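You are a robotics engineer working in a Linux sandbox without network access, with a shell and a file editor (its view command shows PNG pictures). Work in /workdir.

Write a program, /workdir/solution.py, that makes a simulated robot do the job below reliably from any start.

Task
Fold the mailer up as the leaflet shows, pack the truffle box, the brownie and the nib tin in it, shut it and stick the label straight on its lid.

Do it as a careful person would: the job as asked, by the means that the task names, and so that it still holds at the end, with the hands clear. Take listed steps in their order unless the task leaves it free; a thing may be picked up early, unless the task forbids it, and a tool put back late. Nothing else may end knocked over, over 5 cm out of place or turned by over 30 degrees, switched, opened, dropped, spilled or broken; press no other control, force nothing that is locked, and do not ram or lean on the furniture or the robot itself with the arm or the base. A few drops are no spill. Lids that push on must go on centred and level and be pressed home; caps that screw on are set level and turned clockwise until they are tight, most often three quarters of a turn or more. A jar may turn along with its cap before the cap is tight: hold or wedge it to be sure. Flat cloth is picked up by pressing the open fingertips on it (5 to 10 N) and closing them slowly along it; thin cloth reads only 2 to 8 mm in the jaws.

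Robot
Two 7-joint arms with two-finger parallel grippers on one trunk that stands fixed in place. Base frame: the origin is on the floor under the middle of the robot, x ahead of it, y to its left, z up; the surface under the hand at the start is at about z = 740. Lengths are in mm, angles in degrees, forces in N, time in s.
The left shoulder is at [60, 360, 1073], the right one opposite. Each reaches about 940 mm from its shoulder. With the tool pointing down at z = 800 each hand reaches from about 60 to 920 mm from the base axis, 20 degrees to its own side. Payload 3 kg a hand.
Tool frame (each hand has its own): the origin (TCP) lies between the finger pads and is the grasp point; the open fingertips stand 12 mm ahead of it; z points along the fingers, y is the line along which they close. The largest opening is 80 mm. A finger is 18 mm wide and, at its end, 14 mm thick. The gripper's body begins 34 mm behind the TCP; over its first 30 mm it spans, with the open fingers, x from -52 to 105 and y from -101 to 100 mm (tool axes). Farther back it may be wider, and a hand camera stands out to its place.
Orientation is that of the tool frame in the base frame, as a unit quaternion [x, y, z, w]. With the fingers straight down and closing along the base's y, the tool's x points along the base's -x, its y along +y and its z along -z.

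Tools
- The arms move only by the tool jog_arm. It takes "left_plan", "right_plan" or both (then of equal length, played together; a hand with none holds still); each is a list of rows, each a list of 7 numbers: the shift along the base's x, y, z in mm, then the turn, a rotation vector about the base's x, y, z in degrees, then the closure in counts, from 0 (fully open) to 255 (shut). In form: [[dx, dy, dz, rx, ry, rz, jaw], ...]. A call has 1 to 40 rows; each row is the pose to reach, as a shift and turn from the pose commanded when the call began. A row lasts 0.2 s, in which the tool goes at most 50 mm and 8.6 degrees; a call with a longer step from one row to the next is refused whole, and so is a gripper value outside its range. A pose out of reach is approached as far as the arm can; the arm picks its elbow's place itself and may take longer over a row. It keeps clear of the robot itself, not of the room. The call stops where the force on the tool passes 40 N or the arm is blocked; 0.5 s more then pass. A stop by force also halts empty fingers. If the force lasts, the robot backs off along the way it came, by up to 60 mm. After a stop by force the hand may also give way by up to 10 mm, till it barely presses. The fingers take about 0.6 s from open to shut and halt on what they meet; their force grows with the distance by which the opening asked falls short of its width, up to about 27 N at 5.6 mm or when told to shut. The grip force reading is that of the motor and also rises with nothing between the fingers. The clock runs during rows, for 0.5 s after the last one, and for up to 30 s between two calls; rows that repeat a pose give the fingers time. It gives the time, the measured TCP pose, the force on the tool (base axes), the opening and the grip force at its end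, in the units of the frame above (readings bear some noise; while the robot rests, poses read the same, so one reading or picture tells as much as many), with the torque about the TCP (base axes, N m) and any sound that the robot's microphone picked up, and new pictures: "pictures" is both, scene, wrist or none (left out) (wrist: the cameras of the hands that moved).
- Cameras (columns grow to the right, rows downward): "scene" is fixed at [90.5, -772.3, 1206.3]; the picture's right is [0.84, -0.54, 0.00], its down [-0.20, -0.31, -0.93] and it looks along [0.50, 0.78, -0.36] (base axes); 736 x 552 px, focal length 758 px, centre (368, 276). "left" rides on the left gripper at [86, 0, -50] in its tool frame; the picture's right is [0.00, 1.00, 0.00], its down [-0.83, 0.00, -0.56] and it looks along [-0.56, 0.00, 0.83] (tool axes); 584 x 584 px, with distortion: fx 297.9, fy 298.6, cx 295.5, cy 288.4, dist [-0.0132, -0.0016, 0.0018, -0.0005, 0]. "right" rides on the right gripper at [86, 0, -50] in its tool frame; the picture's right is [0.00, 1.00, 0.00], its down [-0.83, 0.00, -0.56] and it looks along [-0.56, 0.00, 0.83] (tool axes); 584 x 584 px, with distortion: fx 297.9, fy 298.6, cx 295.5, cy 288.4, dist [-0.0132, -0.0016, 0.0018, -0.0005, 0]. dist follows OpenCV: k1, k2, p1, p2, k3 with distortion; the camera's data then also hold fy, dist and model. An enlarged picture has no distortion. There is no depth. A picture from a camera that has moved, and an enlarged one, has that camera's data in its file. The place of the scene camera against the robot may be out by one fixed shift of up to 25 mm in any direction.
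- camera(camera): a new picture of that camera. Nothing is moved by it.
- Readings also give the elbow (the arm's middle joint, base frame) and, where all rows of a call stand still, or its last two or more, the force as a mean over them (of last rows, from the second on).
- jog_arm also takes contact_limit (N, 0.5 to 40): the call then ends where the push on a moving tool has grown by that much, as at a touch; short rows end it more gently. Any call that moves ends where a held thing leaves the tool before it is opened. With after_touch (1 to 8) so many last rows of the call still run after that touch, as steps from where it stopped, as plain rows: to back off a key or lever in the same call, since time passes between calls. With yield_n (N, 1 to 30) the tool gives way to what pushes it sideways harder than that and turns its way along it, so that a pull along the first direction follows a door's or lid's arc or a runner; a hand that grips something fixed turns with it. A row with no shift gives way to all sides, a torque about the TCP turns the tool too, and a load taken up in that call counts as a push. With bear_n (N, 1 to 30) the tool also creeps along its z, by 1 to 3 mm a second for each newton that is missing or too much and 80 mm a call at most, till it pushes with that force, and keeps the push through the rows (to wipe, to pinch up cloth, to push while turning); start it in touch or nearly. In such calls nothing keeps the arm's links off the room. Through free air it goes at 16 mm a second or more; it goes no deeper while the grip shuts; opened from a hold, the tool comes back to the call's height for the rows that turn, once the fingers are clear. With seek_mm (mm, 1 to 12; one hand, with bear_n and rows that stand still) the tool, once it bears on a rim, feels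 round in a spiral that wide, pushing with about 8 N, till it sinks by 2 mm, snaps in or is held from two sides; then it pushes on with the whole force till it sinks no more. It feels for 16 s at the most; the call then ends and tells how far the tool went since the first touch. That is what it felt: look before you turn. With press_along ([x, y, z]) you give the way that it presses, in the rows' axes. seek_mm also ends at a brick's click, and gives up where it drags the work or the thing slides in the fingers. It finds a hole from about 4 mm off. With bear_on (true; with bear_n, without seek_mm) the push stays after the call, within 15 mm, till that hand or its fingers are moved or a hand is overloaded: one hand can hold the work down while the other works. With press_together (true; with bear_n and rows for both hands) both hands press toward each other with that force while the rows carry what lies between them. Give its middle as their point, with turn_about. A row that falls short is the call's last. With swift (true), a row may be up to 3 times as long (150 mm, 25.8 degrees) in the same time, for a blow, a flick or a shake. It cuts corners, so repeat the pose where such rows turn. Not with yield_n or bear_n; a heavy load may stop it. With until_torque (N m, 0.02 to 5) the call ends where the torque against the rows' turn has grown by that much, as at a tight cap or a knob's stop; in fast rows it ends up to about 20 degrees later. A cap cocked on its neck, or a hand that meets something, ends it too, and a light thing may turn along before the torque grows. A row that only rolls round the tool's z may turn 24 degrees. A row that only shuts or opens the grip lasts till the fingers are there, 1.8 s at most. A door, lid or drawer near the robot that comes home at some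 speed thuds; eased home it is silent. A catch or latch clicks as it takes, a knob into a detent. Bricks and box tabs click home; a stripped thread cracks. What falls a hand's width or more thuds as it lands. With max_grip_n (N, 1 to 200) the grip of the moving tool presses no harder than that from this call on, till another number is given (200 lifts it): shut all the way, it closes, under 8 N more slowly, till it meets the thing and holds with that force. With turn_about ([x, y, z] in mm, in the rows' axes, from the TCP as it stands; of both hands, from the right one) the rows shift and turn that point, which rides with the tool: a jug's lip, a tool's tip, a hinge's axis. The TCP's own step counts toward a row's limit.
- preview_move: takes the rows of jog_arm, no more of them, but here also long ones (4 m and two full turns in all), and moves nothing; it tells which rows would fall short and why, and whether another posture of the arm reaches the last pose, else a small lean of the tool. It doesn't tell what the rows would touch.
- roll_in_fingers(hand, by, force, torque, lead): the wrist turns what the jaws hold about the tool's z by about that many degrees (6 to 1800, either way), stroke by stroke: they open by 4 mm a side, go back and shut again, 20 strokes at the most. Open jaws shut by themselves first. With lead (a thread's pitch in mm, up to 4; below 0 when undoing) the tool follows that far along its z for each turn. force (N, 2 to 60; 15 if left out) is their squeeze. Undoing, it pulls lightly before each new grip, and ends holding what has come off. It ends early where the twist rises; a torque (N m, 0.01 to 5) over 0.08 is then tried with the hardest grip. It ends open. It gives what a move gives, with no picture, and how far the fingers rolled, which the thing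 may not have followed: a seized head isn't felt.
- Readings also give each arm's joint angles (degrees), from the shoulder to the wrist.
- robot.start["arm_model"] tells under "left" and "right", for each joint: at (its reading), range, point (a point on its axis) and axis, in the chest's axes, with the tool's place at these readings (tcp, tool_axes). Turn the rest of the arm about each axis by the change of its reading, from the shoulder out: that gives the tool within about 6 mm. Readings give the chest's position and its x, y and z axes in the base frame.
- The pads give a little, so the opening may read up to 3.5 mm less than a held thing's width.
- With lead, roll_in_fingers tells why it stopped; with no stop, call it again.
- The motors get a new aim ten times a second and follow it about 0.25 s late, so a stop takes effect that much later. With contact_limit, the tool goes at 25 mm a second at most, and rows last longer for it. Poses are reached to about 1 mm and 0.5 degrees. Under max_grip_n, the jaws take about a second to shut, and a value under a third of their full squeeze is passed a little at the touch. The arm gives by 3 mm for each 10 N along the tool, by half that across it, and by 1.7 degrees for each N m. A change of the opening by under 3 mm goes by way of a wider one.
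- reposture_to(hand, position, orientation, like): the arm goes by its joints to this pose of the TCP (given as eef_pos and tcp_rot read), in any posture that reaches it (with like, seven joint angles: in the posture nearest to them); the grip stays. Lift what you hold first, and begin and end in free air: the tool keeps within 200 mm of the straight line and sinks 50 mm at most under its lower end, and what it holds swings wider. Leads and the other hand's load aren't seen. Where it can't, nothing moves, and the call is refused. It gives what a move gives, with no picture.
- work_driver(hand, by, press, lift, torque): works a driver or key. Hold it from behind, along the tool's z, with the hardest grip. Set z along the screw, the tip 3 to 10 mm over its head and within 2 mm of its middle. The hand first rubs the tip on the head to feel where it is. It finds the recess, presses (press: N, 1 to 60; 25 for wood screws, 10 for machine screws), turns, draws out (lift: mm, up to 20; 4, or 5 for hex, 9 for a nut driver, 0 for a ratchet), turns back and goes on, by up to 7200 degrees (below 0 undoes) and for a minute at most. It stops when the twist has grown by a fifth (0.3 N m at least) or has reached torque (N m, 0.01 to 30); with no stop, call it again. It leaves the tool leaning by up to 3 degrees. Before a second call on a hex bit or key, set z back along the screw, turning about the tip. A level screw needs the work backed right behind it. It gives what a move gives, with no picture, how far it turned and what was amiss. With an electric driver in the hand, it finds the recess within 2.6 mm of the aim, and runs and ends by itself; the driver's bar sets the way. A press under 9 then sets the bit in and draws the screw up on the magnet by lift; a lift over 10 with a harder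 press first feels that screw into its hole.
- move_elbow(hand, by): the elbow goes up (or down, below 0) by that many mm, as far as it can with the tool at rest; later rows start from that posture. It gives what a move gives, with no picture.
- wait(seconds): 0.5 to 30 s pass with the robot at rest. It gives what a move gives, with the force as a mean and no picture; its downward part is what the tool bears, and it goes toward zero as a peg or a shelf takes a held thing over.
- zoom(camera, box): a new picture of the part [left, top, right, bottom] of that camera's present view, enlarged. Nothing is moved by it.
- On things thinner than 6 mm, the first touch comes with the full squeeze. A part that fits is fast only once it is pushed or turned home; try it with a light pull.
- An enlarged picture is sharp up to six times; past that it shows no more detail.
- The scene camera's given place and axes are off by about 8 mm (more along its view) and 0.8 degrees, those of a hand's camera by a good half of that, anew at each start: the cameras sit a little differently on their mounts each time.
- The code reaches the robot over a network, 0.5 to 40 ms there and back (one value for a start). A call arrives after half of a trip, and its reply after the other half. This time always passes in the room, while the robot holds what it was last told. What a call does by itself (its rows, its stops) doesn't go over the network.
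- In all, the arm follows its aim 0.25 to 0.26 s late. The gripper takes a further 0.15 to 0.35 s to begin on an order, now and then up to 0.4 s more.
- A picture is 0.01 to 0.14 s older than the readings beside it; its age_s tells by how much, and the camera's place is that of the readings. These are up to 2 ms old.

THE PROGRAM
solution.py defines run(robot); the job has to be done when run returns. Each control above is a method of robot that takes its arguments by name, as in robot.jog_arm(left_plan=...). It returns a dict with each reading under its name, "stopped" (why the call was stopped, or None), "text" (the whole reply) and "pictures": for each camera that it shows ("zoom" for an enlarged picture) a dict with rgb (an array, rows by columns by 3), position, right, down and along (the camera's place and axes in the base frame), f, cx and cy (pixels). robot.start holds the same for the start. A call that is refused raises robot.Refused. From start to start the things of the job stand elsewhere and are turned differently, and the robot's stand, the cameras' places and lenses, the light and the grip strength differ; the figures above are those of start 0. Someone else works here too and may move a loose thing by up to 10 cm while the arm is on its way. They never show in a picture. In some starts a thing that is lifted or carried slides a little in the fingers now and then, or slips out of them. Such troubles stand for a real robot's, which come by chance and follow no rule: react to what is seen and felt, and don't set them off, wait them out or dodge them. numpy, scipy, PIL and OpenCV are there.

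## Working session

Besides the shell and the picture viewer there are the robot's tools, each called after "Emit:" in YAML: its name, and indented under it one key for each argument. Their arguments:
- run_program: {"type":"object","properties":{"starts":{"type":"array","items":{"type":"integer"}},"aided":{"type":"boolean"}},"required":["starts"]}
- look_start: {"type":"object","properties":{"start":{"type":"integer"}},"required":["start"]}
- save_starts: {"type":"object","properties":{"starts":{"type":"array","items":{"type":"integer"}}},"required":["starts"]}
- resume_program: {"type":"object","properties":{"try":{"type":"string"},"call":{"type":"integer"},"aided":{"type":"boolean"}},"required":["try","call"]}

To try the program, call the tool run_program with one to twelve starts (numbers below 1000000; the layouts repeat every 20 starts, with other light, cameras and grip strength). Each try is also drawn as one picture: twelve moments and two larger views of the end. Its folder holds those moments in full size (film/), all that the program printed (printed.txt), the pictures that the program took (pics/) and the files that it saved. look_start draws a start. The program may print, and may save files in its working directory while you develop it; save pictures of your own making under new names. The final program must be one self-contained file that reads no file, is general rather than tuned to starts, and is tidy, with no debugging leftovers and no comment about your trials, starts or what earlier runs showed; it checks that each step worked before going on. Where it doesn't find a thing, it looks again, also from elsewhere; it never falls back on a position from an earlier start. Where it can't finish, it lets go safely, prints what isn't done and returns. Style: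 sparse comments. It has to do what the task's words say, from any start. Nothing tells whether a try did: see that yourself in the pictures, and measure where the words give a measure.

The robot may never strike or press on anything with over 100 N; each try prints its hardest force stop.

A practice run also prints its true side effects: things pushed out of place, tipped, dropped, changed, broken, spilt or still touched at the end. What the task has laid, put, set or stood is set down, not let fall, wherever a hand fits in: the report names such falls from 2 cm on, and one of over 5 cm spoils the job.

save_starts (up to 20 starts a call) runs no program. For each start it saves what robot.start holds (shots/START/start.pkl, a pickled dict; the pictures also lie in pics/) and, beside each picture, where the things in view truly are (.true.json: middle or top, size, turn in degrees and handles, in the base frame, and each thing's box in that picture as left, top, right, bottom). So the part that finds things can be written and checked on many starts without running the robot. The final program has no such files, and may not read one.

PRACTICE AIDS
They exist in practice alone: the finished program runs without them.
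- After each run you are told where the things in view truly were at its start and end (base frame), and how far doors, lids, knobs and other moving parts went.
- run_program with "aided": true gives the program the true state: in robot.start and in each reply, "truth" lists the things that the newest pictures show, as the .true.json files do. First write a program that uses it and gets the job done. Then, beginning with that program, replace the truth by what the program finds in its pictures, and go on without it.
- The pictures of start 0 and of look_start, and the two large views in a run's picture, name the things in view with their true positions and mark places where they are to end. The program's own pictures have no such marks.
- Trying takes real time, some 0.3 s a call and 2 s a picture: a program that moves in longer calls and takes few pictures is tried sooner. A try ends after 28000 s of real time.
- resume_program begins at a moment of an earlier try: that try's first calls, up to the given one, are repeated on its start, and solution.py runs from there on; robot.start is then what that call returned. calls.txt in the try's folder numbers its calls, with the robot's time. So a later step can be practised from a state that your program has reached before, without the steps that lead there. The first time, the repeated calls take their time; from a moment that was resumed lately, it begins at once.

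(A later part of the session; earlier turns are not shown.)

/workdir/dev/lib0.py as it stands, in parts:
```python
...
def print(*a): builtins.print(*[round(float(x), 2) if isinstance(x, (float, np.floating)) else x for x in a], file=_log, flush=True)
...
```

View /tmp/leaf.png

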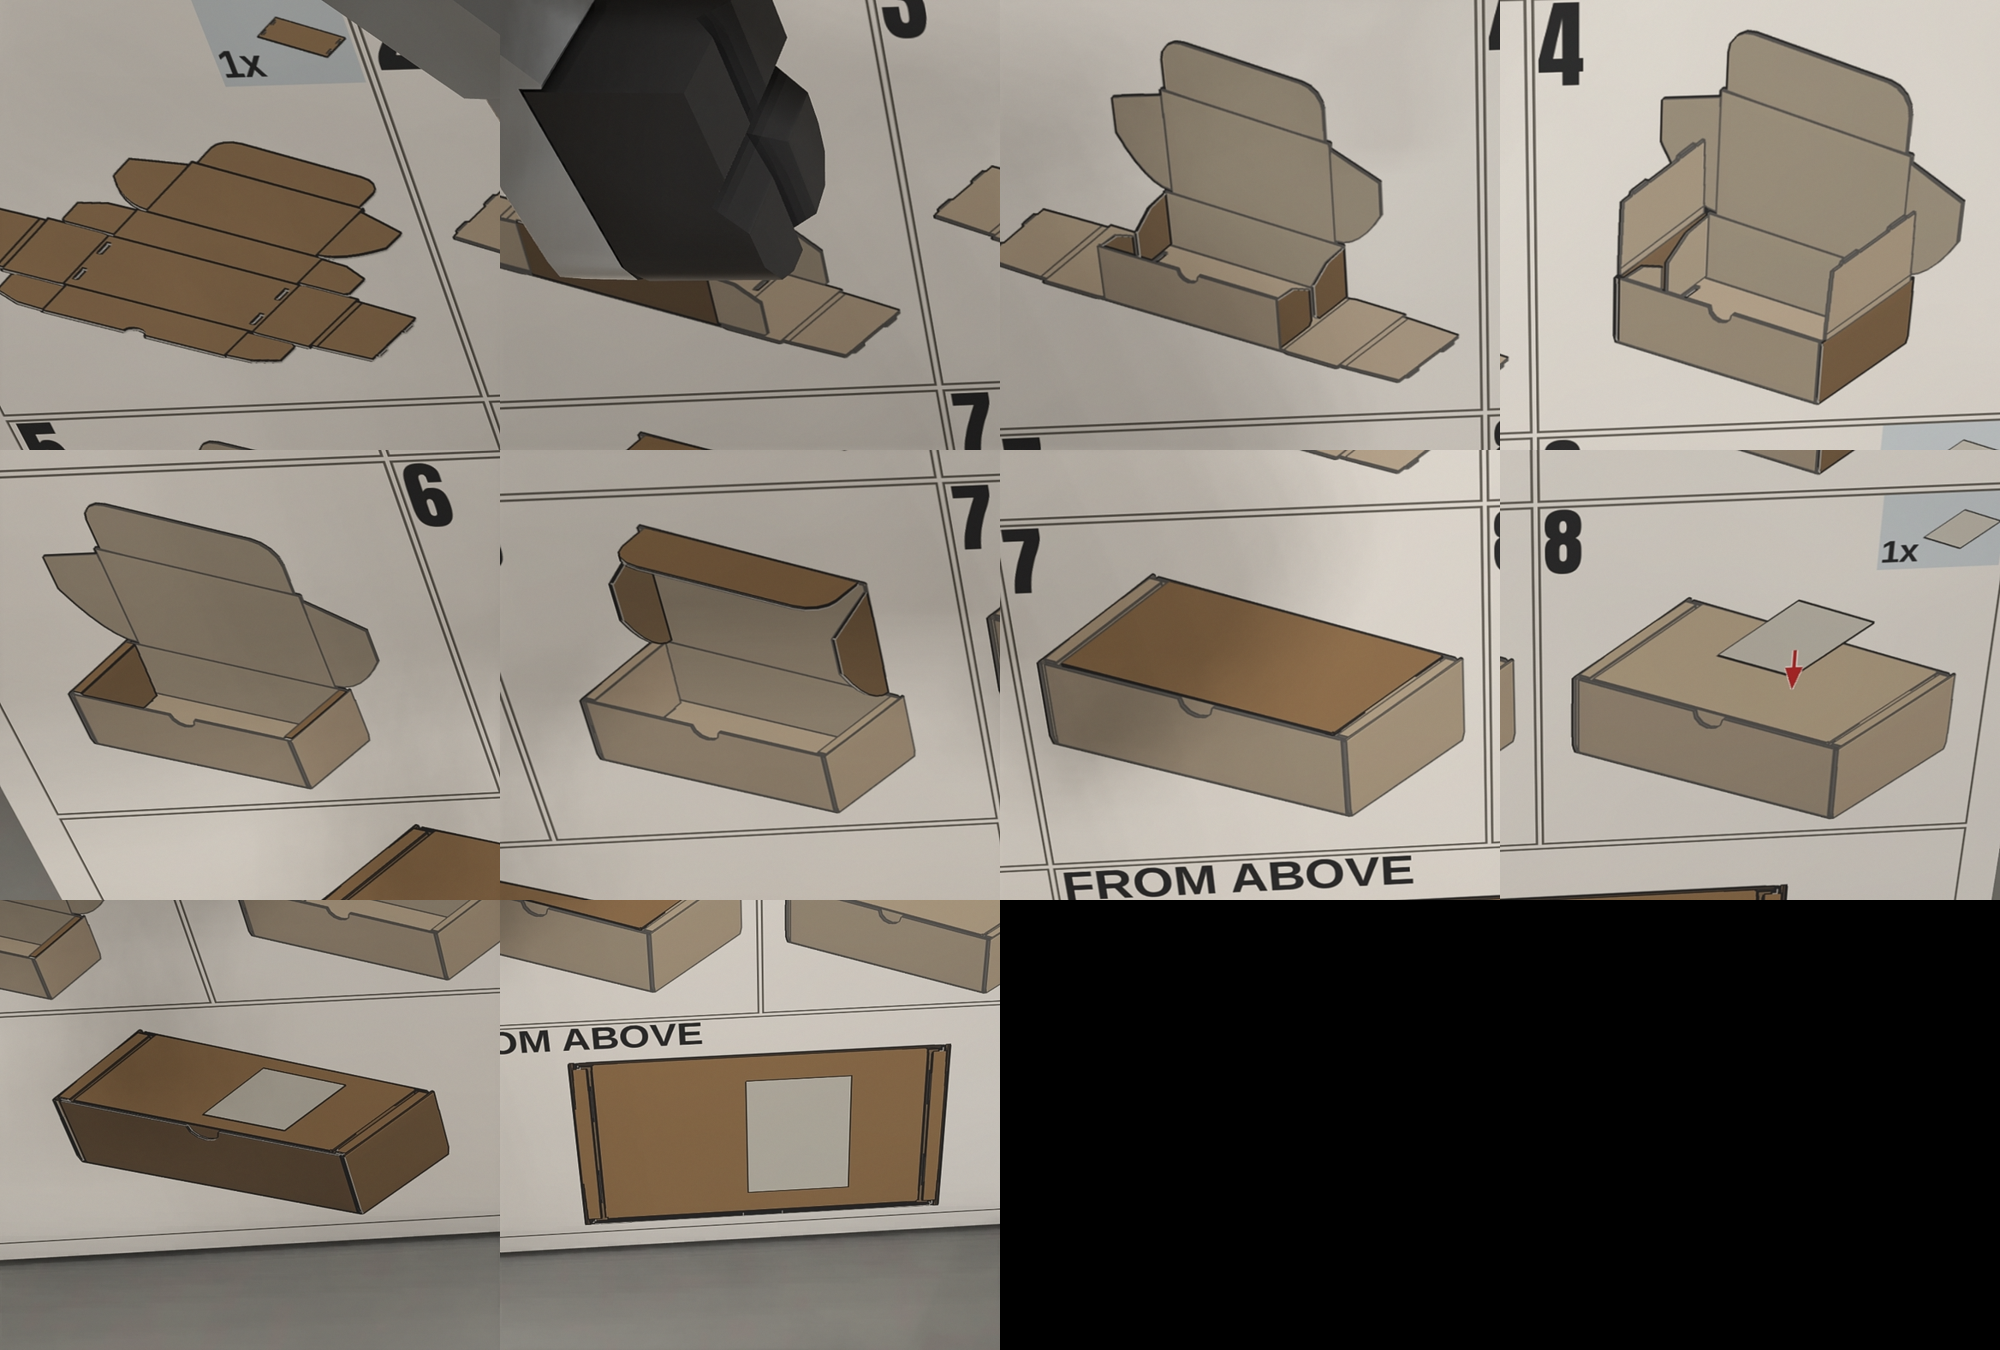

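```bash
cd /workdir; cat runs/034_start19/log.txt | cut -c1-200 | head -150; cat dev/mock.py; ls runs/034_start19
```

```text
[5] hold t=7.7 | l e=[0. 0. 0.] F=[-4.6  2.9 22.4] w=79.8
lift True [[-7.3, 0.8, 5.7], [-5.9, -3.0, 15.1], [-9.2, -1.7, 26.7], [-5.0, 0.4, 41.2]]
     fWall=41 (509, 11, 741, -95, 0)
     fWall=72 (509, 11, 741, -95, 0)
     fWall=34 (509, 11, 741, -95, 0)
  !![17] short left [510.9  39.5 777.5] [-5.3  1.2 -8.9] [ 0.1  0.3 -0. ] [-0.2 -0.2 -0.3] [19.1, 54.2, 12.9, 84.2, 7.9, 86.8, 21.5]
[21] hold t=28.3 | l e=[0. 0. 0.] F=[-4.   3.9 19.6] w=79.8
[23] 140 t=32.6 | r e=[-0.   0.4  2.1] F=[-6.6 -1.   2.1] w=39.2
     fWall=137 lfEar=-3 rfEar=-3 (510, 11, 741, -95, 0)
  !![24] stopped in row 2 (left hand): the force on the tool passed its limit at 40 N (the readings are 
     fWall=135 lfEar=-2 rfEar=-2 (512, 11, 741, -95, 0)
  !![25] stopped in row 6 (right hand): the force on the tool passed its limit at 40 N (the readings are
[25] 169 t=34.9 | r e=[0. 0. 0.] F=[-1.1  1.5  3. ] w=39.2
     fWall=138 lfEar=-6 rfEar=-6 (522, 11, 741, -95, 0)
     fWall=76 (526, 10, 741, -95, 0)
=== front done 28
[29] pinched t=47.4 | l e=[0.7 0.6 0.9] F=[-0.7  0.1  2.3] w=2.4
     fWall=90 (490, -21, 742, -90, 0)
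  !![32] stopped in row 3 (right hand): the force on the tool passed its limit at 40 N (the readings are
     bWall=2 fWall=88 (533, -21, 888, -90, 34)
wing [ 190. -110.   56.]
     bWall=2 fWall=76 Lid=2 rLidWing=3 (490, -17, 748, -89, 5)
     bWall=2 fWall=76 Lid=2 rLidWing=2 (487, -16, 748, -88, 4)
[40] hold t=70.7 | l e=[0. 0. 0.] F=[-2.1  4.1 18.6] w=79.5
     bWall=7 fWall=76 Lid=3 rLidWing=11 (487, -15, 741, -88, 0)
[41] 70 t=72.6 | l e=[ 0.1 -0.1  0. ] F=[-2.6  4.5 19.9] w=79.5 | r e=[-0.1  0.2  0.4] F=[ 0.9  0.3 -1.3] w=0.0
     fWall=76 rLidWing=27 (488, -15, 741, -87, 0)
[42] 110 t=73.9 | l e=[ 0.1 -0.1  0. ] F=[-1.1  5.2 20.4] w=79.5 | r e=[-0.5  0.3  0.7] F=[-0.9 -0.1 -0.8] w=0.0
     fWall=76 (488, -15, 741, -87, 0)
     fWall=76 rLidWing=27 (488, -15, 741, -87, 0)
  !![45] stopped in row 4 (left hand): the force on the tool passed its limit at 40 N (the readings are 
[48] hold t=85.6 | l e=[0. 0. 0.] F=[-5.7  2.7 19.9] w=65.7
[49] 110 t=87.6 | l e=[ 0.1 -0.1  0. ] F=[-4.3  3.5 17.7] w=65.7 | r e=[ 1.  -0.1  0.4] F=[-0.1 -0.7  0.2] w=0.0
      (487, -15, 742, -88, 0)
[50] 150 t=89.1 | l e=[ 0.1 -0.1  0. ] F=[-6.   3.5 20.1] w=65.7 | r e=[-0.5 -0.2  0.2] F=[-0.6 -0.5 -0.3] w=0.0
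     fWall=76 (487, -15, 741, -88, 0)
     fWall=76 (487, -15, 742, -87, 0)
[52] 166 t=93.7 | l e=[-0.8  0.1 -7.5] F=[-0.4  0.8 -0.1] w=0.0 | r e=[-0.1 -0.1  0.1] F=[ 0.4 -0.1  0.2] w=0.0
     fWall=76 (487, -15, 742, -87, 0)
     fWall=76 (487, -15, 742, -87, 0)
  !![54] stopped in row 3 (left hand): the force on the tool passed its limit at 40 N (the readings are 
[56] hold t=101.1 | l e=[0. 0. 0.] F=[-3.4  1.8 11.5] w=65.6
     rLidWing=27 (488, -15, 742, -88, 0)
      (488, -15, 742, -88, 0)
=== walls done 59
[61] pinched t=116.8 | r e=[ 0.  -0.3  1.2] F=[-1.4 -2.4  6.2] w=2.5
     fWall=90 (480, -41, 742, -90, 0)
[64] press t=120.8 | r e=[0. 0. 0.] F=[-0.9  0.  10.7] w=2.5
     fWall=90 (480, -41, 741, -90, 0)
[66] in t=131.8 | l e=[ 1.2  2.6 -0.4] F=[0.6 0.9 0.1] w=35.7
     fWall=90 lfEar=142 (481, -42, 742, -90, 0)
[67] flat t=132.9 | l e=[ 0.4  1.8 -0.3] F=[-0.9  0.5  0.8] w=4.3
     fWall=90 lfEar=172 (481, -41, 741, -90, 0)
     fWall=90 lfEar=91 (481, -41, 741, -90, 0)
[71] in t=141.8 | l e=[ 0.6  0.7 -0.7] F=[ 0.6  0.5 -0.1] w=36.7
     fWall=90 lfEar=91 (481, -41, 741, -90, 0)
[72] flat t=142.9 | l e=[ 1.   1.3 -0.5] F=[0.9 0.  1.1] w=0.0
     fWall=90 lfEar=91 (481, -41, 741, -90, 0)
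     fWall=90 lfEar=91 (481, -41, 741, -90, 0)
     fWall=76 lfEar=91 (479, -42, 783, -90, 10)
flap [ -2. 195.  42.]
     fWall=90 lfEar=91 lInneWall=7 lOuteWall=13 lWallTop=8 (482, -43, 742, -90, 0)
[80] press t=155.1 | r e=[0. 0. 0.] F=[-1.  -2.7 12.6] w=2.5
     fWall=90 lfEar=91 lInneWall=7 lOuteWall=13 lWallTop=8 (482, -43, 741, -90, 0)
[81] up t=157.0 | l e=[0.8 1.1 0.4] F=[1.1 0.6 0.1] w=36.1
     fWall=90 lfEar=91 lInneWall=6 lOuteWall=85 lWallTop=7 (482, -42, 742, -90, 0)
[82] over t=158.9 | l e=[1.9 0.8 0.3] F=[-1.  -0.3  2.5] w=36.1
     fWall=90 lfEar=91 lInneWall=12 lOuteWall=90 lWallTop=56 (482, -42, 741, -90, 0)
     fWall=90 lfEar=91 lOuteWall=45 lWallTop=25 (482, -42, 741, -90, 0)
[86] over t=169.8 | l e=[ 0.9  1.9 -0.1] F=[0.8 0.5 1.7] w=47.9
     fWall=90 lfEar=91 lInneWall=10 lOuteWall=90 lWallTop=78 (482, -42, 741, -90, 0)
[87] down t=171.7 | l e=[ 0.6  1.8 -0.7] F=[ 0.6 -1.8  2. ] w=48.1
     fWall=90 lfEar=91 lInneWall=42 lOuteWall=90 lWallTop=100 (482, -42, 741, -90, 0)
[91] shut t=176.9 | l e=[2.  1.9 3.9] F=[-0.9  1.6  8.4] w=8.9
     fWall=90 lfEar=90 lInneWall=110 lOuteWall=90 lWallTop=70 (481, -40, 741, -90, 0)
     fWall=90 lfEar=90 lInneWall=109 lOuteWall=90 lWallTop=70 (481, -40, 741, -90, 0)
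     fWall=90 lfEar=90 lInneWall=109 lOuteWall=90 lWallTop=70 (481, -40, 741, -90, 0)
home 5 [-3.9 96.5 78. ]
     fWall=90 lfEar=90 lInneWall=109 lOuteWall=90 lWallTop=70 (481, -40, 741, -90, 0)
home 12 [-3.9 96.2 77.8]
     fWall=90 lfEar=90 lInneWall=109 lOuteWall=90 lWallTop=69 (481, -41, 741, -90, 0)
home 22 [-3.9 95.9 77.8]
     fWall=90 lfEar=90 lInneWall=109 lOuteWall=90 lWallTop=69 (481, -41, 741, -90, 0)
  !![97] short left [462. 158. 890.] [ -0.1   1.3 -10.7] [0.2 0.1 0.1] [ 0.8 -0.1  0.3] [16.4, 4.0, 9.9, 147.2, -1.4, 29.0, 27.6]
     fWall=90 lfEar=90 lInneWall=109 lOuteWall=90 lWallTop=70 (481, -41, 741, -90, 0)
     fWall=90 lfEar=90 lInneWall=109 lOuteWall=90 lWallTop=70 (482, -41, 742, -90, 0)
=== left done 99
[101] pinched t=197.8 | l e=[0.9 0.2 1.3] F=[1.  0.3 0.1] w=2.8
     fWall=90 lfEar=90 lInneWall=109 lOuteWall=90 lWallTop=70 (480, 19, 741, -90, 0)
[104] press t=202.3 | l e=[0. 0. 0.] F=[-2.7 -0.5 12.7] w=2.8
     fWall=90 lfEar=90 lInneWall=109 lOuteWall=90 lWallTop=70 (480, 19, 742, -90, 0)
  !![105] stopped in row 35 (right hand): the force on the tool passed its limit at 40 N (the readings ar
[106] in t=213.7 | r e=[ 0.7 -0.3  0.5] F=[ 0.2 -0.8  1. ] w=35.9
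     fWall=90 lfEar=90 lInneWall=108 lOuteWall=90 lWallTop=70 rfEar=144 (480, 18, 742, -90, 0)
[107] flat t=214.8 | r e=[1.2 0.  0.6] F=[1.3 0.9 0.9] w=5.1
     fWall=90 lfEar=90 lInneWall=108 lOuteWall=90 lWallTop=70 rfEar=172 (481, 19, 742, -89, 0)
     fWall=90 lfEar=90 lInneWall=108 lOuteWall=90 lWallTop=70 rfEar=91 (480, 18, 742, -90, 0)
[111] in t=223.1 | r e=[1.  0.3 1.2] F=[-0.7 -0.1 -0.3] w=35.6
     fWall=90 lfEar=90 lInneWall=108 lOuteWall=90 lWallTop=70 rfEar=91 (480, 18, 742, -90, 0)
[112] flat t=224.2 | r e=[0.1 0.8 1.1] F=[-0.1 -0.1  0.3] w=0.0
     fWall=90 lfEar=90 lInneWall=108 lOuteWall=90 lWallTop=70 rfEar=91 (480, 18, 742, -90, 0)
     fWall=90 lfEar=90 lInneWall=107 lOuteWall=90 lWallTop=70 rLidWing=27 (480, 18, 742, -90, 0)
     fWall=87 lfEar=89 lInneWall=85 lOuteWall=86 lWallTop=58 rfEar=91 (480, 20, 799, -90, 1)
flap [   0. -194.   58.]
     fWall=87 lfEar=89 lInneWall=84 lOuteWall=86 lWallTop=59 rfEar=91 rInneWall=8 rOuteWall=13 rWallTop=8 (481, 20, 745, -90, 2)
[120] press t=237.5 | l e=[0. 0. 0.] F=[-1.3  3.2  9.6] w=2.8
     fWall=90 lfEar=89 lInneWall=84 lOuteWall=86 lWallTop=60 rfEar=91 rInneWall=8 rOuteWall=13 rWallTop=9 (482, 20, 741, -90, 0)
[121] up t=239.6 | r e=[-0.1  0.4  0.9] F=[-0.1  0.4  0.5] w=36.4
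     fWall=90 lfEar=89 lInneWall=84 lOuteWall=86 lWallTop=60 rfEar=91 rInneWall=6 rOuteWall=86 rWallTop=7 (482, 19, 741, -90, 0)
[122] over t=241.5 | r e=[0.  0.1 0.4] F=[-0.2 -2.2  0.9] w=36.4
     fWall=90 lfEar=89 lInneWall=84 lOuteWall=86 lWallTop=60 rfEar=91 rInneWall=12 rOuteWall=90 rWallTop=57 (482, 20, 741, -90, 0)
     fWall=90 lfEar=89 lInneWall=84 lOuteWall=86 lWallTop=61 rfEar=91 rOuteWall=45 rWallTop=26 (481, 19, 742, -90, 0)
[126] over t=252.3 | r e=[-1.1  1.5  0.1] F=[ 0.7 -0.5  0.9] w=47.6
     fWall=90 lfEar=89 lInneWall=82 lOuteWall=87 lWallTop=62 rfEar=91 rInneWall=10 rOuteWall=90 rWallTop=78 (481, 19, 742, -90, 0)
[127] down t=254.2 | r e=[0.1 1.4 0.6] F=[-1.  2.  2.] w=48.3
     fWall=90 lfEar=89 lInneWall=82 lOuteWall=87 lWallTop=62 rfEar=90 rInneWall=38 rOuteWall=90 rWallTop=100 (481, 19, 741, -90, 0)
  !![129] stopped in row 3 (right hand): the held thing left the tool; the commanded pose is now the meas
[131] shut t=260.0 | r e=[ 0.9 -0.9  2. ] F=[ 1.3 -2.3  5.9] w=8.8
     fWall=89 lfEar=89 lInneWall=82 lOuteWall=87 lWallTop=62 rfEar=90 rInneWall=106 rOuteWall=90 rWallTop=74 (482, 18, 741, -90, 0)
     fWall=89 lfEar=89 lInneWall=82 lOuteWall=87 lWallTop=62 rfEar=90 rInneWall=101 rOuteWall=90 rWallTop=78 (482, 18, 741, -90, 0)
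     fWall=90 lfEar=89 lInneWall=82 lOuteWall=87 lWallTop=63 rfEar=90 rInneWall=100 rOuteWall=90 rWallTop=79 (481, 18, 742, -90, 0)
  ~~[134] heard: click, click
home 5 [ -6.4 -95.3  77.1]
     fWall=90 lfEar=89 lInneWall=82 lOuteWall=87 lWallTop=63 rfEar=90 rInneWall=98 rOuteWall=90 rWallTop=81 (481, 18, 741, -90, 0)
home 12 [ -6.2 -94.7  76.3]
     fWall=89 lfEar=89 lInneWall=81 lOuteWall=87 lWallTop=63 rfEar=90 rInneWall=95 rOuteWall=90 rWallTop=84 (481, 18, 741, -90, 0)
home 22 [ -6.2 -94.5  75.9]
     fWall=89 lfEar=89 lInneWall=81 lOuteWall=87 lWallTop=63 rfEar=90 rInneWall=91 rOuteWall=90 rWallTop=89 (481, 18, 741, -90, 0)
  !![137] short right [ 461. -181.  890.] [ 1.5 -2.3 -8.6] [-0.2 -0.  -0.2] [-1.   0.4  0.2] [114.9, -37.2, -96.3, 144.7, -56.1, 46.4, 62.5]
     fWall=90 lfEar=89 lInneWall=81 lOuteWall=87 lWallTop=63 rfEar=90 rInneWall=91 rOuteWall=90 rWallTop=89 (481, 18, 742, -90, 0)
     fWall=89 lfEar=88 lInneWall=63 lOuteWall=52 lWallTop=54 rfEar=90 rInneWall=91 rOuteWall=90 rWallTop=89 (485, 28, 742, -95, 0)
=== right done 139
  !![141] stopped in row 19 (left hand): the force on the tool passed its limit at 40 N (the readings are
brownie [-0.19, -0.03, -0.07] 0.1
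[145] set t=290.9 | l e=[ 0.7  0.8 -0.3] F=[0.5 0.5 0.7] w=0.1
brownie [248.5 372.1  21. ]
     fWall=89 lfEar=88 lInneWall=64 lOuteWall=51 lWallTop=55 rfEar=90 rInneWall=91 rOuteWall=90 rWallTop=89 (485, 28, 742, -95, 0)
truffle box [-0.08, 0.09, -0.63] 39.3
[152] set t=310.9 | l e=[1.2 0.6 0.1] F=[ 0.5  0.  -0.4] w=39.3
truffle box [ 1.6 50.3 21. ]
     fWall=89 lfEar=90 lInneWall=64 lOuteWall=43 lWallTop=54 rfEar=90 rInneWall=91 rOuteWall=90 rWallTop=89 (486, 41, 741, -98, 0)
nib tin [-0.05, -0.27, -0.45] 44.5
  !![159] stopped in row 22 (left hand): the held thing left the tool; the commanded pose is now the meas
[159] set t=329.7 | l e=[0. 0. 0.] F=[ 0.1 -0.2  2.3] w=18.5
nib tin [ -0.4 -61.7  14. ]
     fWall=89 lfEar=90 lInneWall=64 lOuteWall=43 rfEar=90 rInneWall=91 rOuteWall=90 rWallTop=89 (485, 35, 741, -97, 0)
=== packed 161
[165] rim t=342.6 | l e=[0. 0. 0.] F=[-2.6  1.7 13.8] w=59.9
[167] in t=347.5 | r e=[-0.7  1.2  0.8] F=[ 0.4 -0.2 -0.2] w=36.4
     lfEar=94 lInneWall=66 lOuteWall=45 lWallTop=56 rfEar=90 rInneWall=91 rOuteWall=90 rWallTop=89 (485, 35, 741, -97, 0)
"""dry run: python3 mock.py [start]; checks step limits, reach, hand/hand and hand/table gaps"""
import sys, json, glob, pickle, os, numpy as np
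from scipy.spatial.transform import Rotation as Rot
from scipy.spatial import cKDTree
import kin
def boxpts(x, y, z, d=9):
    g = [np.linspace(a, b, max(2, int(abs(b - a) / d) + 1)) for a, b in (x, y, z)]
    P = np.stack(np.meshgrid(*g, indexing='ij'), -1); m = np.ones(P.shape[:3], bool); m[1:-1, 1:-1, 1:-1] = False
    return P[m]
BODY = np.vstack([boxpts((-20, 20), (-85, 85), (-60, -34)), boxpts((-20, 20), (-100, 100), (-60, -41)), boxpts((-31, 31), (-100, 100), (-100, -64)), boxpts((-52, -29), (-20, 20), (-110, -43)), boxpts((73, 110), (-15, 15), (-82, -44)), boxpts((-42, 42), (-42, 42), (-260, -100), 14)])
class Robot:
    class Refused(Exception): pass
    def __init__(s, k):
        s.start = pickle.load(open(f'/workdir/shots/{k}/start.pkl', 'rb')); T = {}
        for f in glob.glob(f'/workdir/shots/{k}/pics/*.true.json'):
            for t in json.load(open(f))['things']: T[t['name']] = t
        for n in ('left lid wing', 'right lid wing', 'left inner wall', 'right inner wall'): T.setdefault('mailer ' + n, dict(name='mailer ' + n, centre=[0, 0, 0]))
        s.T = T; s.start['truth'] = list(T.values()); s.r = dict(s.start); s.r['left_mean force'] = s.r['right_mean force'] = [0, 0, 0]; s.n = 0
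        s.q = {h: s.r[h + '_joint angles'] for h in ('left', 'right')}; s.on = {}
    def pose(s, h): return np.array(s.r[h + '_eef_pos']), Rot.from_quat(s.r[h + '_tcp_rot'])
    def out(s, t=0.): s.n += 1; s.r = dict(s.r, stopped=None, text='', clock=s.r['clock'] + t); return s.r
    def jog_arm(s, **k):
        s.r = dict(s.r); p0 = {h: s.pose(h) for h in s.q}; notes = {}
        plans = {h: k[h + '_plan'] for h in s.q if h + '_plan' in k}; n = len(next(iter(plans.values()))); assert 1 <= n <= 40
        for i in range(n):
            for h, rows in plans.items():
                a = np.array(rows[i]); p, R = p0[h][0] + a[:3], Rot.from_rotvec(np.radians(a[3:6])) * p0[h][1]; q, Q = s.pose(h)
                d = np.degrees((R * Q.inv()).as_rotvec()); lim = 24 if np.linalg.norm(np.cross(d, R.as_matrix()[:, 2])) < .05 else 8.6
                f = 3 if k.get('swift') else 1
                assert np.linalg.norm(p - q) <= 50 * f and np.linalg.norm(d) <= lim * f and 0 <= a[6] <= 255, (s.n + 1, i, p - q, d)
                s.r[h + '_eef_pos'] = list(p); s.r[h + '_tcp_rot'] = list(R.as_quat()); s.r[h + '_grip_width'] = max(2.7, 80 * (1 - a[6] / 255))
                s.r[h + '_contact_force'] = list(-k['bear_n'] * np.array(k.get('press_along', R.as_matrix()[:, 2]))) if 'bear_n' in k else [0, 0, 0]
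                if i % 3 == 2 or i == n - 1:
                    s.q[h], e, m, _ = kin.ik(h, p, R.as_matrix(), s.q[h], 25)
                    if e > 2: s.q[h], e, m, _ = kin.ik(h, p, R.as_matrix(), [*kin.AM[h]['at'][:6], s.q[h][6]], 80)
                    if e > 2: notes[h[0] + ' reach'] = f'{e:.0f} {p.round()} {s.q[h].round()}'
            W = [s.pose(h)[1].apply(BODY) + s.pose(h)[0] for h in s.q]
            g = cKDTree(W[0]).query(W[1], distance_upper_bound=30)[0].min()
            if g < 18: notes['hands'] = min(int(g), notes.get('hands', 99))
            z = min(w[:, 2].min() for w in W) - 740
            if z < 6: notes['table'] = min(int(z), notes.get('table', 99))
        if notes: print(s.n + 1, notes)
        return s.out(.2 * n + .5)
    def camera(s, **k): return s.out()
    def zoom(s, **k): return s.out()
    def wait(s, seconds): return s.out(seconds)
if __name__ == '__main__':
    for k in sys.argv[1:] or ['19']:
        src = open('/workdir/solution.py').read(); os.makedirs('/tmp/mock', exist_ok=True); os.chdir('/tmp/mock')
        G = {}; exec(compile(src, 'solution.py', 'exec'), G); r = Robot(int(k))
        if 'carry' in G:
            c0 = G['carry']
            def carry(b, h, M, T, *a, **kw):
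                c0(b, h, M, T, *a, **kw); r.T['mailer'].update(centre=list(T.c), yaw=T.yaw - 90)
            G['carry'] = carry
        print('--- start', k); G['run'](r); print(r.n, 'calls', round(r.r['clock']), 's', [l.strip() for l in open('log.txt') if '===' in l or 'FAIL' in l])
calls.txt
film
film.png
log.txt
pics
printed.txt
solution.py
```

```bash
cd /workdir/dev; cat plan.py kin.py; python3 plan.py; python3 - <<'E'
import json,glob
T={}
for f in glob.glob('/workdir/shots/19/pics/*.true.json'):
    for t in json.load(open(f))['things']: T[t['name']]=t
for n,t in T.items():
    if not n.startswith('mailer ') or 'front wall' in n: print(t)
print([n for n in T])
E
sed -n 1,6p ../runs/034_start19/calls.txt | cut -c1-250
```

```text
import json,glob,numpy as np,cv2
ims=[]
def R(a): a=np.radians(a); return np.array([[np.cos(a),-np.sin(a)],[np.sin(a),np.cos(a)]])
half=[(-116.5,0),(-116.5,122),(-99,146),(-59,146),(-59,98),(-57,98),(-53,166),(-50,229),(50,229),(53,166),(57,98),(59,98),(59,146),(99,146),(114.5,122),(117,87),(137,119),(165,138),(201,138),(220,87),(227,81),(281,81),(281,0)]
out=np.array(half+[(u,-v) for u,v in half[::-1]])
for k in range(20):
    T={}
    for f in glob.glob(f'/workdir/shots/{k}/pics/*.true.json'):
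        for t in json.load(open(f))['things']: T[t['name']]=t
    im=np.full((300,380,3),255,np.uint8)
    px=lambda P:np.int32(np.c_[190-P[:,1]/3,300-(P[:,0]-150)/3])
    for x in range(200,1100,100): cv2.line(im,*map(tuple,px(np.array([[x,-600],[x,600]]))),(225,225,225) if x!=500 else (160,160,160))
    for y in range(-500,600,100): cv2.line(im,*map(tuple,px(np.array([[0,y],[1100,y]]))),(225,225,225) if y else (160,160,160))
    def box(c,s,a,col): cv2.polylines(im,[px(np.array([[-1,-1],[1,-1],[1,1],[-1,1]])*np.array(s[:2])/2@R(a).T+c[:2])],True,col,2)
    for n,col in (('truffle box',(200,0,200)),('brownie',(0,200,220)),('nib tin',(0,150,0)),('label',(200,100,0)),('mailer leaflet',(0,0,200))):
        if n in T: box(np.array(T[n]['centre']),T[n]['size'],T[n]['yaw'],col)
    if 'brownie' in T: box(np.array(T['brownie']['centre']),[140,260],T['nib tin']['yaw'] if 'nib tin' in T else T['brownie']['yaw']+90,(0,120,200))
    if 'label' in T: box(np.array(T['label']['centre'][:2])+R(T['label']['yaw'])@[0,43],[120,118],T['label']['yaw'],(0,0,0))
    m=T['mailer']; cv2.polylines(im,[px(out@R(m['yaw']+90).T+m['centre'][:2])],True,(40,80,140),1)
    cv2.putText(im,str(k),(5,20),0,.7,(0,0,0),2); cv2.rectangle(im,(0,0),(379,299),(0,0,0)); ims.append(im)
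cv2.imwrite('/tmp/plan.png',np.vstack([np.hstack(ims[i*5:i*5+5]) for i in range(4)]))
import numpy as np, pickle
from scipy.spatial.transform import Rotation as Rot
from scipy.optimize import least_squares
np.set_printoptions(precision=0, suppress=True, linewidth=200)
DOWN = np.diag([-1., 1., -1.])
def rx(a): return Rot.from_euler('x', a, degrees=True).as_matrix()
def ry(a): return Rot.from_euler('y', a, degrees=True).as_matrix()
def rz(a): return Rot.from_euler('z', a, degrees=True).as_matrix()
def V(*a): return np.array(a, float)
AM = pickle.load(open('/workdir/shots/0/start.pkl', 'rb'))['arm_model']
def rod(a, t):
    K = np.array([[0, -a[2], a[1]], [a[2], 0, -a[0]], [-a[1], a[0], 0]])
    return np.eye(3) + np.sin(t) * K + (1 - np.cos(t)) * K @ K
def fk(h, q):
    m = AM[h]; R = np.eye(3); t = V(0, 0, 1073); P = []; A = []
    for k in range(7):
        a = V(*m['axis'][k]); a /= np.linalg.norm(a); p = V(*m['point'][k])
        P.append(R @ p + t); A.append(R @ a)
        Q = rod(a, np.radians(q[k] - m['at'][k])); t = t + R @ (p - Q @ p); R = R @ Q
    return R @ V(*m['tcp']) + t, R @ np.array(m['tool_axes']).T, np.array(P), np.array(A)
def ik(h, p, R, q0, it=150):
    lo, hi = np.array(AM[h]['range']).T; q = np.array(q0, float)
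    for i in range(it):
        t, Q, P, A = fk(h, q)
        e = np.r_[(p - t) / 300, Rot.from_matrix(R @ Q.T).as_rotvec()]
        J = np.vstack([np.cross(A, t - P).T / 300, A.T])
        Ji = J.T @ np.linalg.inv(J @ J.T + 1e-4 * np.eye(6))
        g = 1 / np.maximum(q - lo, 1) ** 2 - 1 / np.maximum(hi - q, 1) ** 2
        g = 20 * g - 0.0015 * V(0, 0, q[2], 0, 0, 0, 0)
        d = Ji @ e + (np.eye(7) - Ji @ J) @ np.clip(g, -.1, .1)
        d *= min(1, .2 / np.abs(d).max())
        q = np.clip(q + np.degrees(d), lo + 1, hi - 1)
    return q, np.linalg.norm(e[:3]) * 300 + np.degrees(np.linalg.norm(e[3:])), min((q - lo).min(), (hi - q).min()), P
def best(h, p, R):
    out = []
    for q7 in (-150, -45, 60):
        q0 = list(AM[h]['at']); q0[6] = q7
        out.append(ik(h, p, R, q0))
    return min(out, key=lambda o: (o[1] > 2, -o[2]))
if __name__ == '__main__':
    T = [('H2', 'left', (-20, 0, 15), DOWN), ('H2r', 'right', (-20, 0, 15), DOWN),
         ('wing under', 'right', (228, -100, 15), rx(25) @ rz(90) @ DOWN), ('wing top', 'right', (228, -100, 15), rx(42) @ rz(-90) @ DOWN),
         ('tuck', 'right', (290, 0, 12), DOWN),
         ('H3 top', 'left', (0, 160, 18), rx(-45) @ rz(90) @ DOWN), ('H3 under', 'left', (0, 160, 18), rx(-25) @ rz(-90) @ DOWN),
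         ('front', 'right', (-126, 50, 12), DOWN), ('lid end', 'right', (-100, -100, 60), rx(25) @ rz(90) @ DOWN),
         ('ear', 'left', (60, 135, 30), rx(-60) @ rz(90) @ DOWN), ('ear', 'left', (-60, 135, 30), rx(-60) @ rz(90) @ DOWN), ('ear in', 'left', (0, 70, 30), rx(-60) @ rz(90) @ DOWN),
         ('side', 'left', (0, 270, 12), DOWN), ('side r', 'right', (0, -270, 12), DOWN), ('pinchf', 'right', (-56, -70, 50), rx(20) @ rz(90) @ DOWN),
         ('wingside', 'left', (40, 90, 125), rx(-80) @ rz(90) @ DOWN)]
    for n, h, p, R in T:
        for x in (390, 530):
            q, e, m, P = best(h, V(x, -30, 740) + p, R)
            print(f'{n:11s}{h:6s}{x} q={q} err={e:.0f} margin={m:.0f} elbow={P[3]} wrist={P[5]}')
{'name': 'mailer', 'centre': [503.0, 12.0, 741.0], 'size': [196.0, 113.0, 3.0], 'yaw': -96.0, 'tilt': 0, 'foot_top_z': [740.0, 743.0], 'box': [-6, 26, 109, 172]}
{'name': 'truffle box', 'centre': [825.0, 437.0, 770.0], 'size': [40.0, 76.0, 36.0], 'yaw': -135.0, 'tilt': 0, 'foot_top_z': [752.0, 788.0], 'box': [353, 326, 416, 381]}
{'name': 'brownie', 'centre': [765.0, 377.0, 761.0], 'size': [34.0, 78.0, 18.0], 'yaw': -132.0, 'tilt': 0, 'foot_top_z': [752.0, 770.0], 'box': [317, 293, 376, 343]}
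{'name': 'nib tin', 'centre': [706.0, 319.0, 763.0], 'size': [45.0, 45.0, 22.0], 'yaw': -45.0, 'tilt': 0, 'foot_top_z': [752.0, 774.0], 'box': [286, 266, 323, 304]}
{'name': 'label', 'centre': [711.0, -360.0, 815.0], 'size': [56.0, 80.0, 0.0], 'yaw': -76.0, 'tilt': 0, 'foot_top_z': [814.0, 816.0]}
{'name': 'mailer front wall', 'centre': [417.0, 21.0, 741.0], 'moves': 'turns', 'axis': [0.11, 0.99, 0.0], 'pivot': [447.0, 18.0, 741.0], 'now': 0.0, 'shut_open': [90.0, 0.0], 'box': [-3, -10, 76, 39]}
['mailer', 'truffle box', 'mailer inside', 'brownie', 'nib tin', 'label', 'mailer right outer wall', 'mailer right wall top', 'mailer right front ear', 'mailer right back ear', 'mailer right inner wall', 'mailer front wall', 'mailer back wall', 'mailer left inner wall', 'mailer left wall top', 'mailer right lid wing']
1 2.5 s jog_arm
2 3.9 s jog_arm
3 5.4 s jog_arm
4 6.3 s jog_arm
5 7.7 s jog_arm
6 10.0 s jog_arm
```

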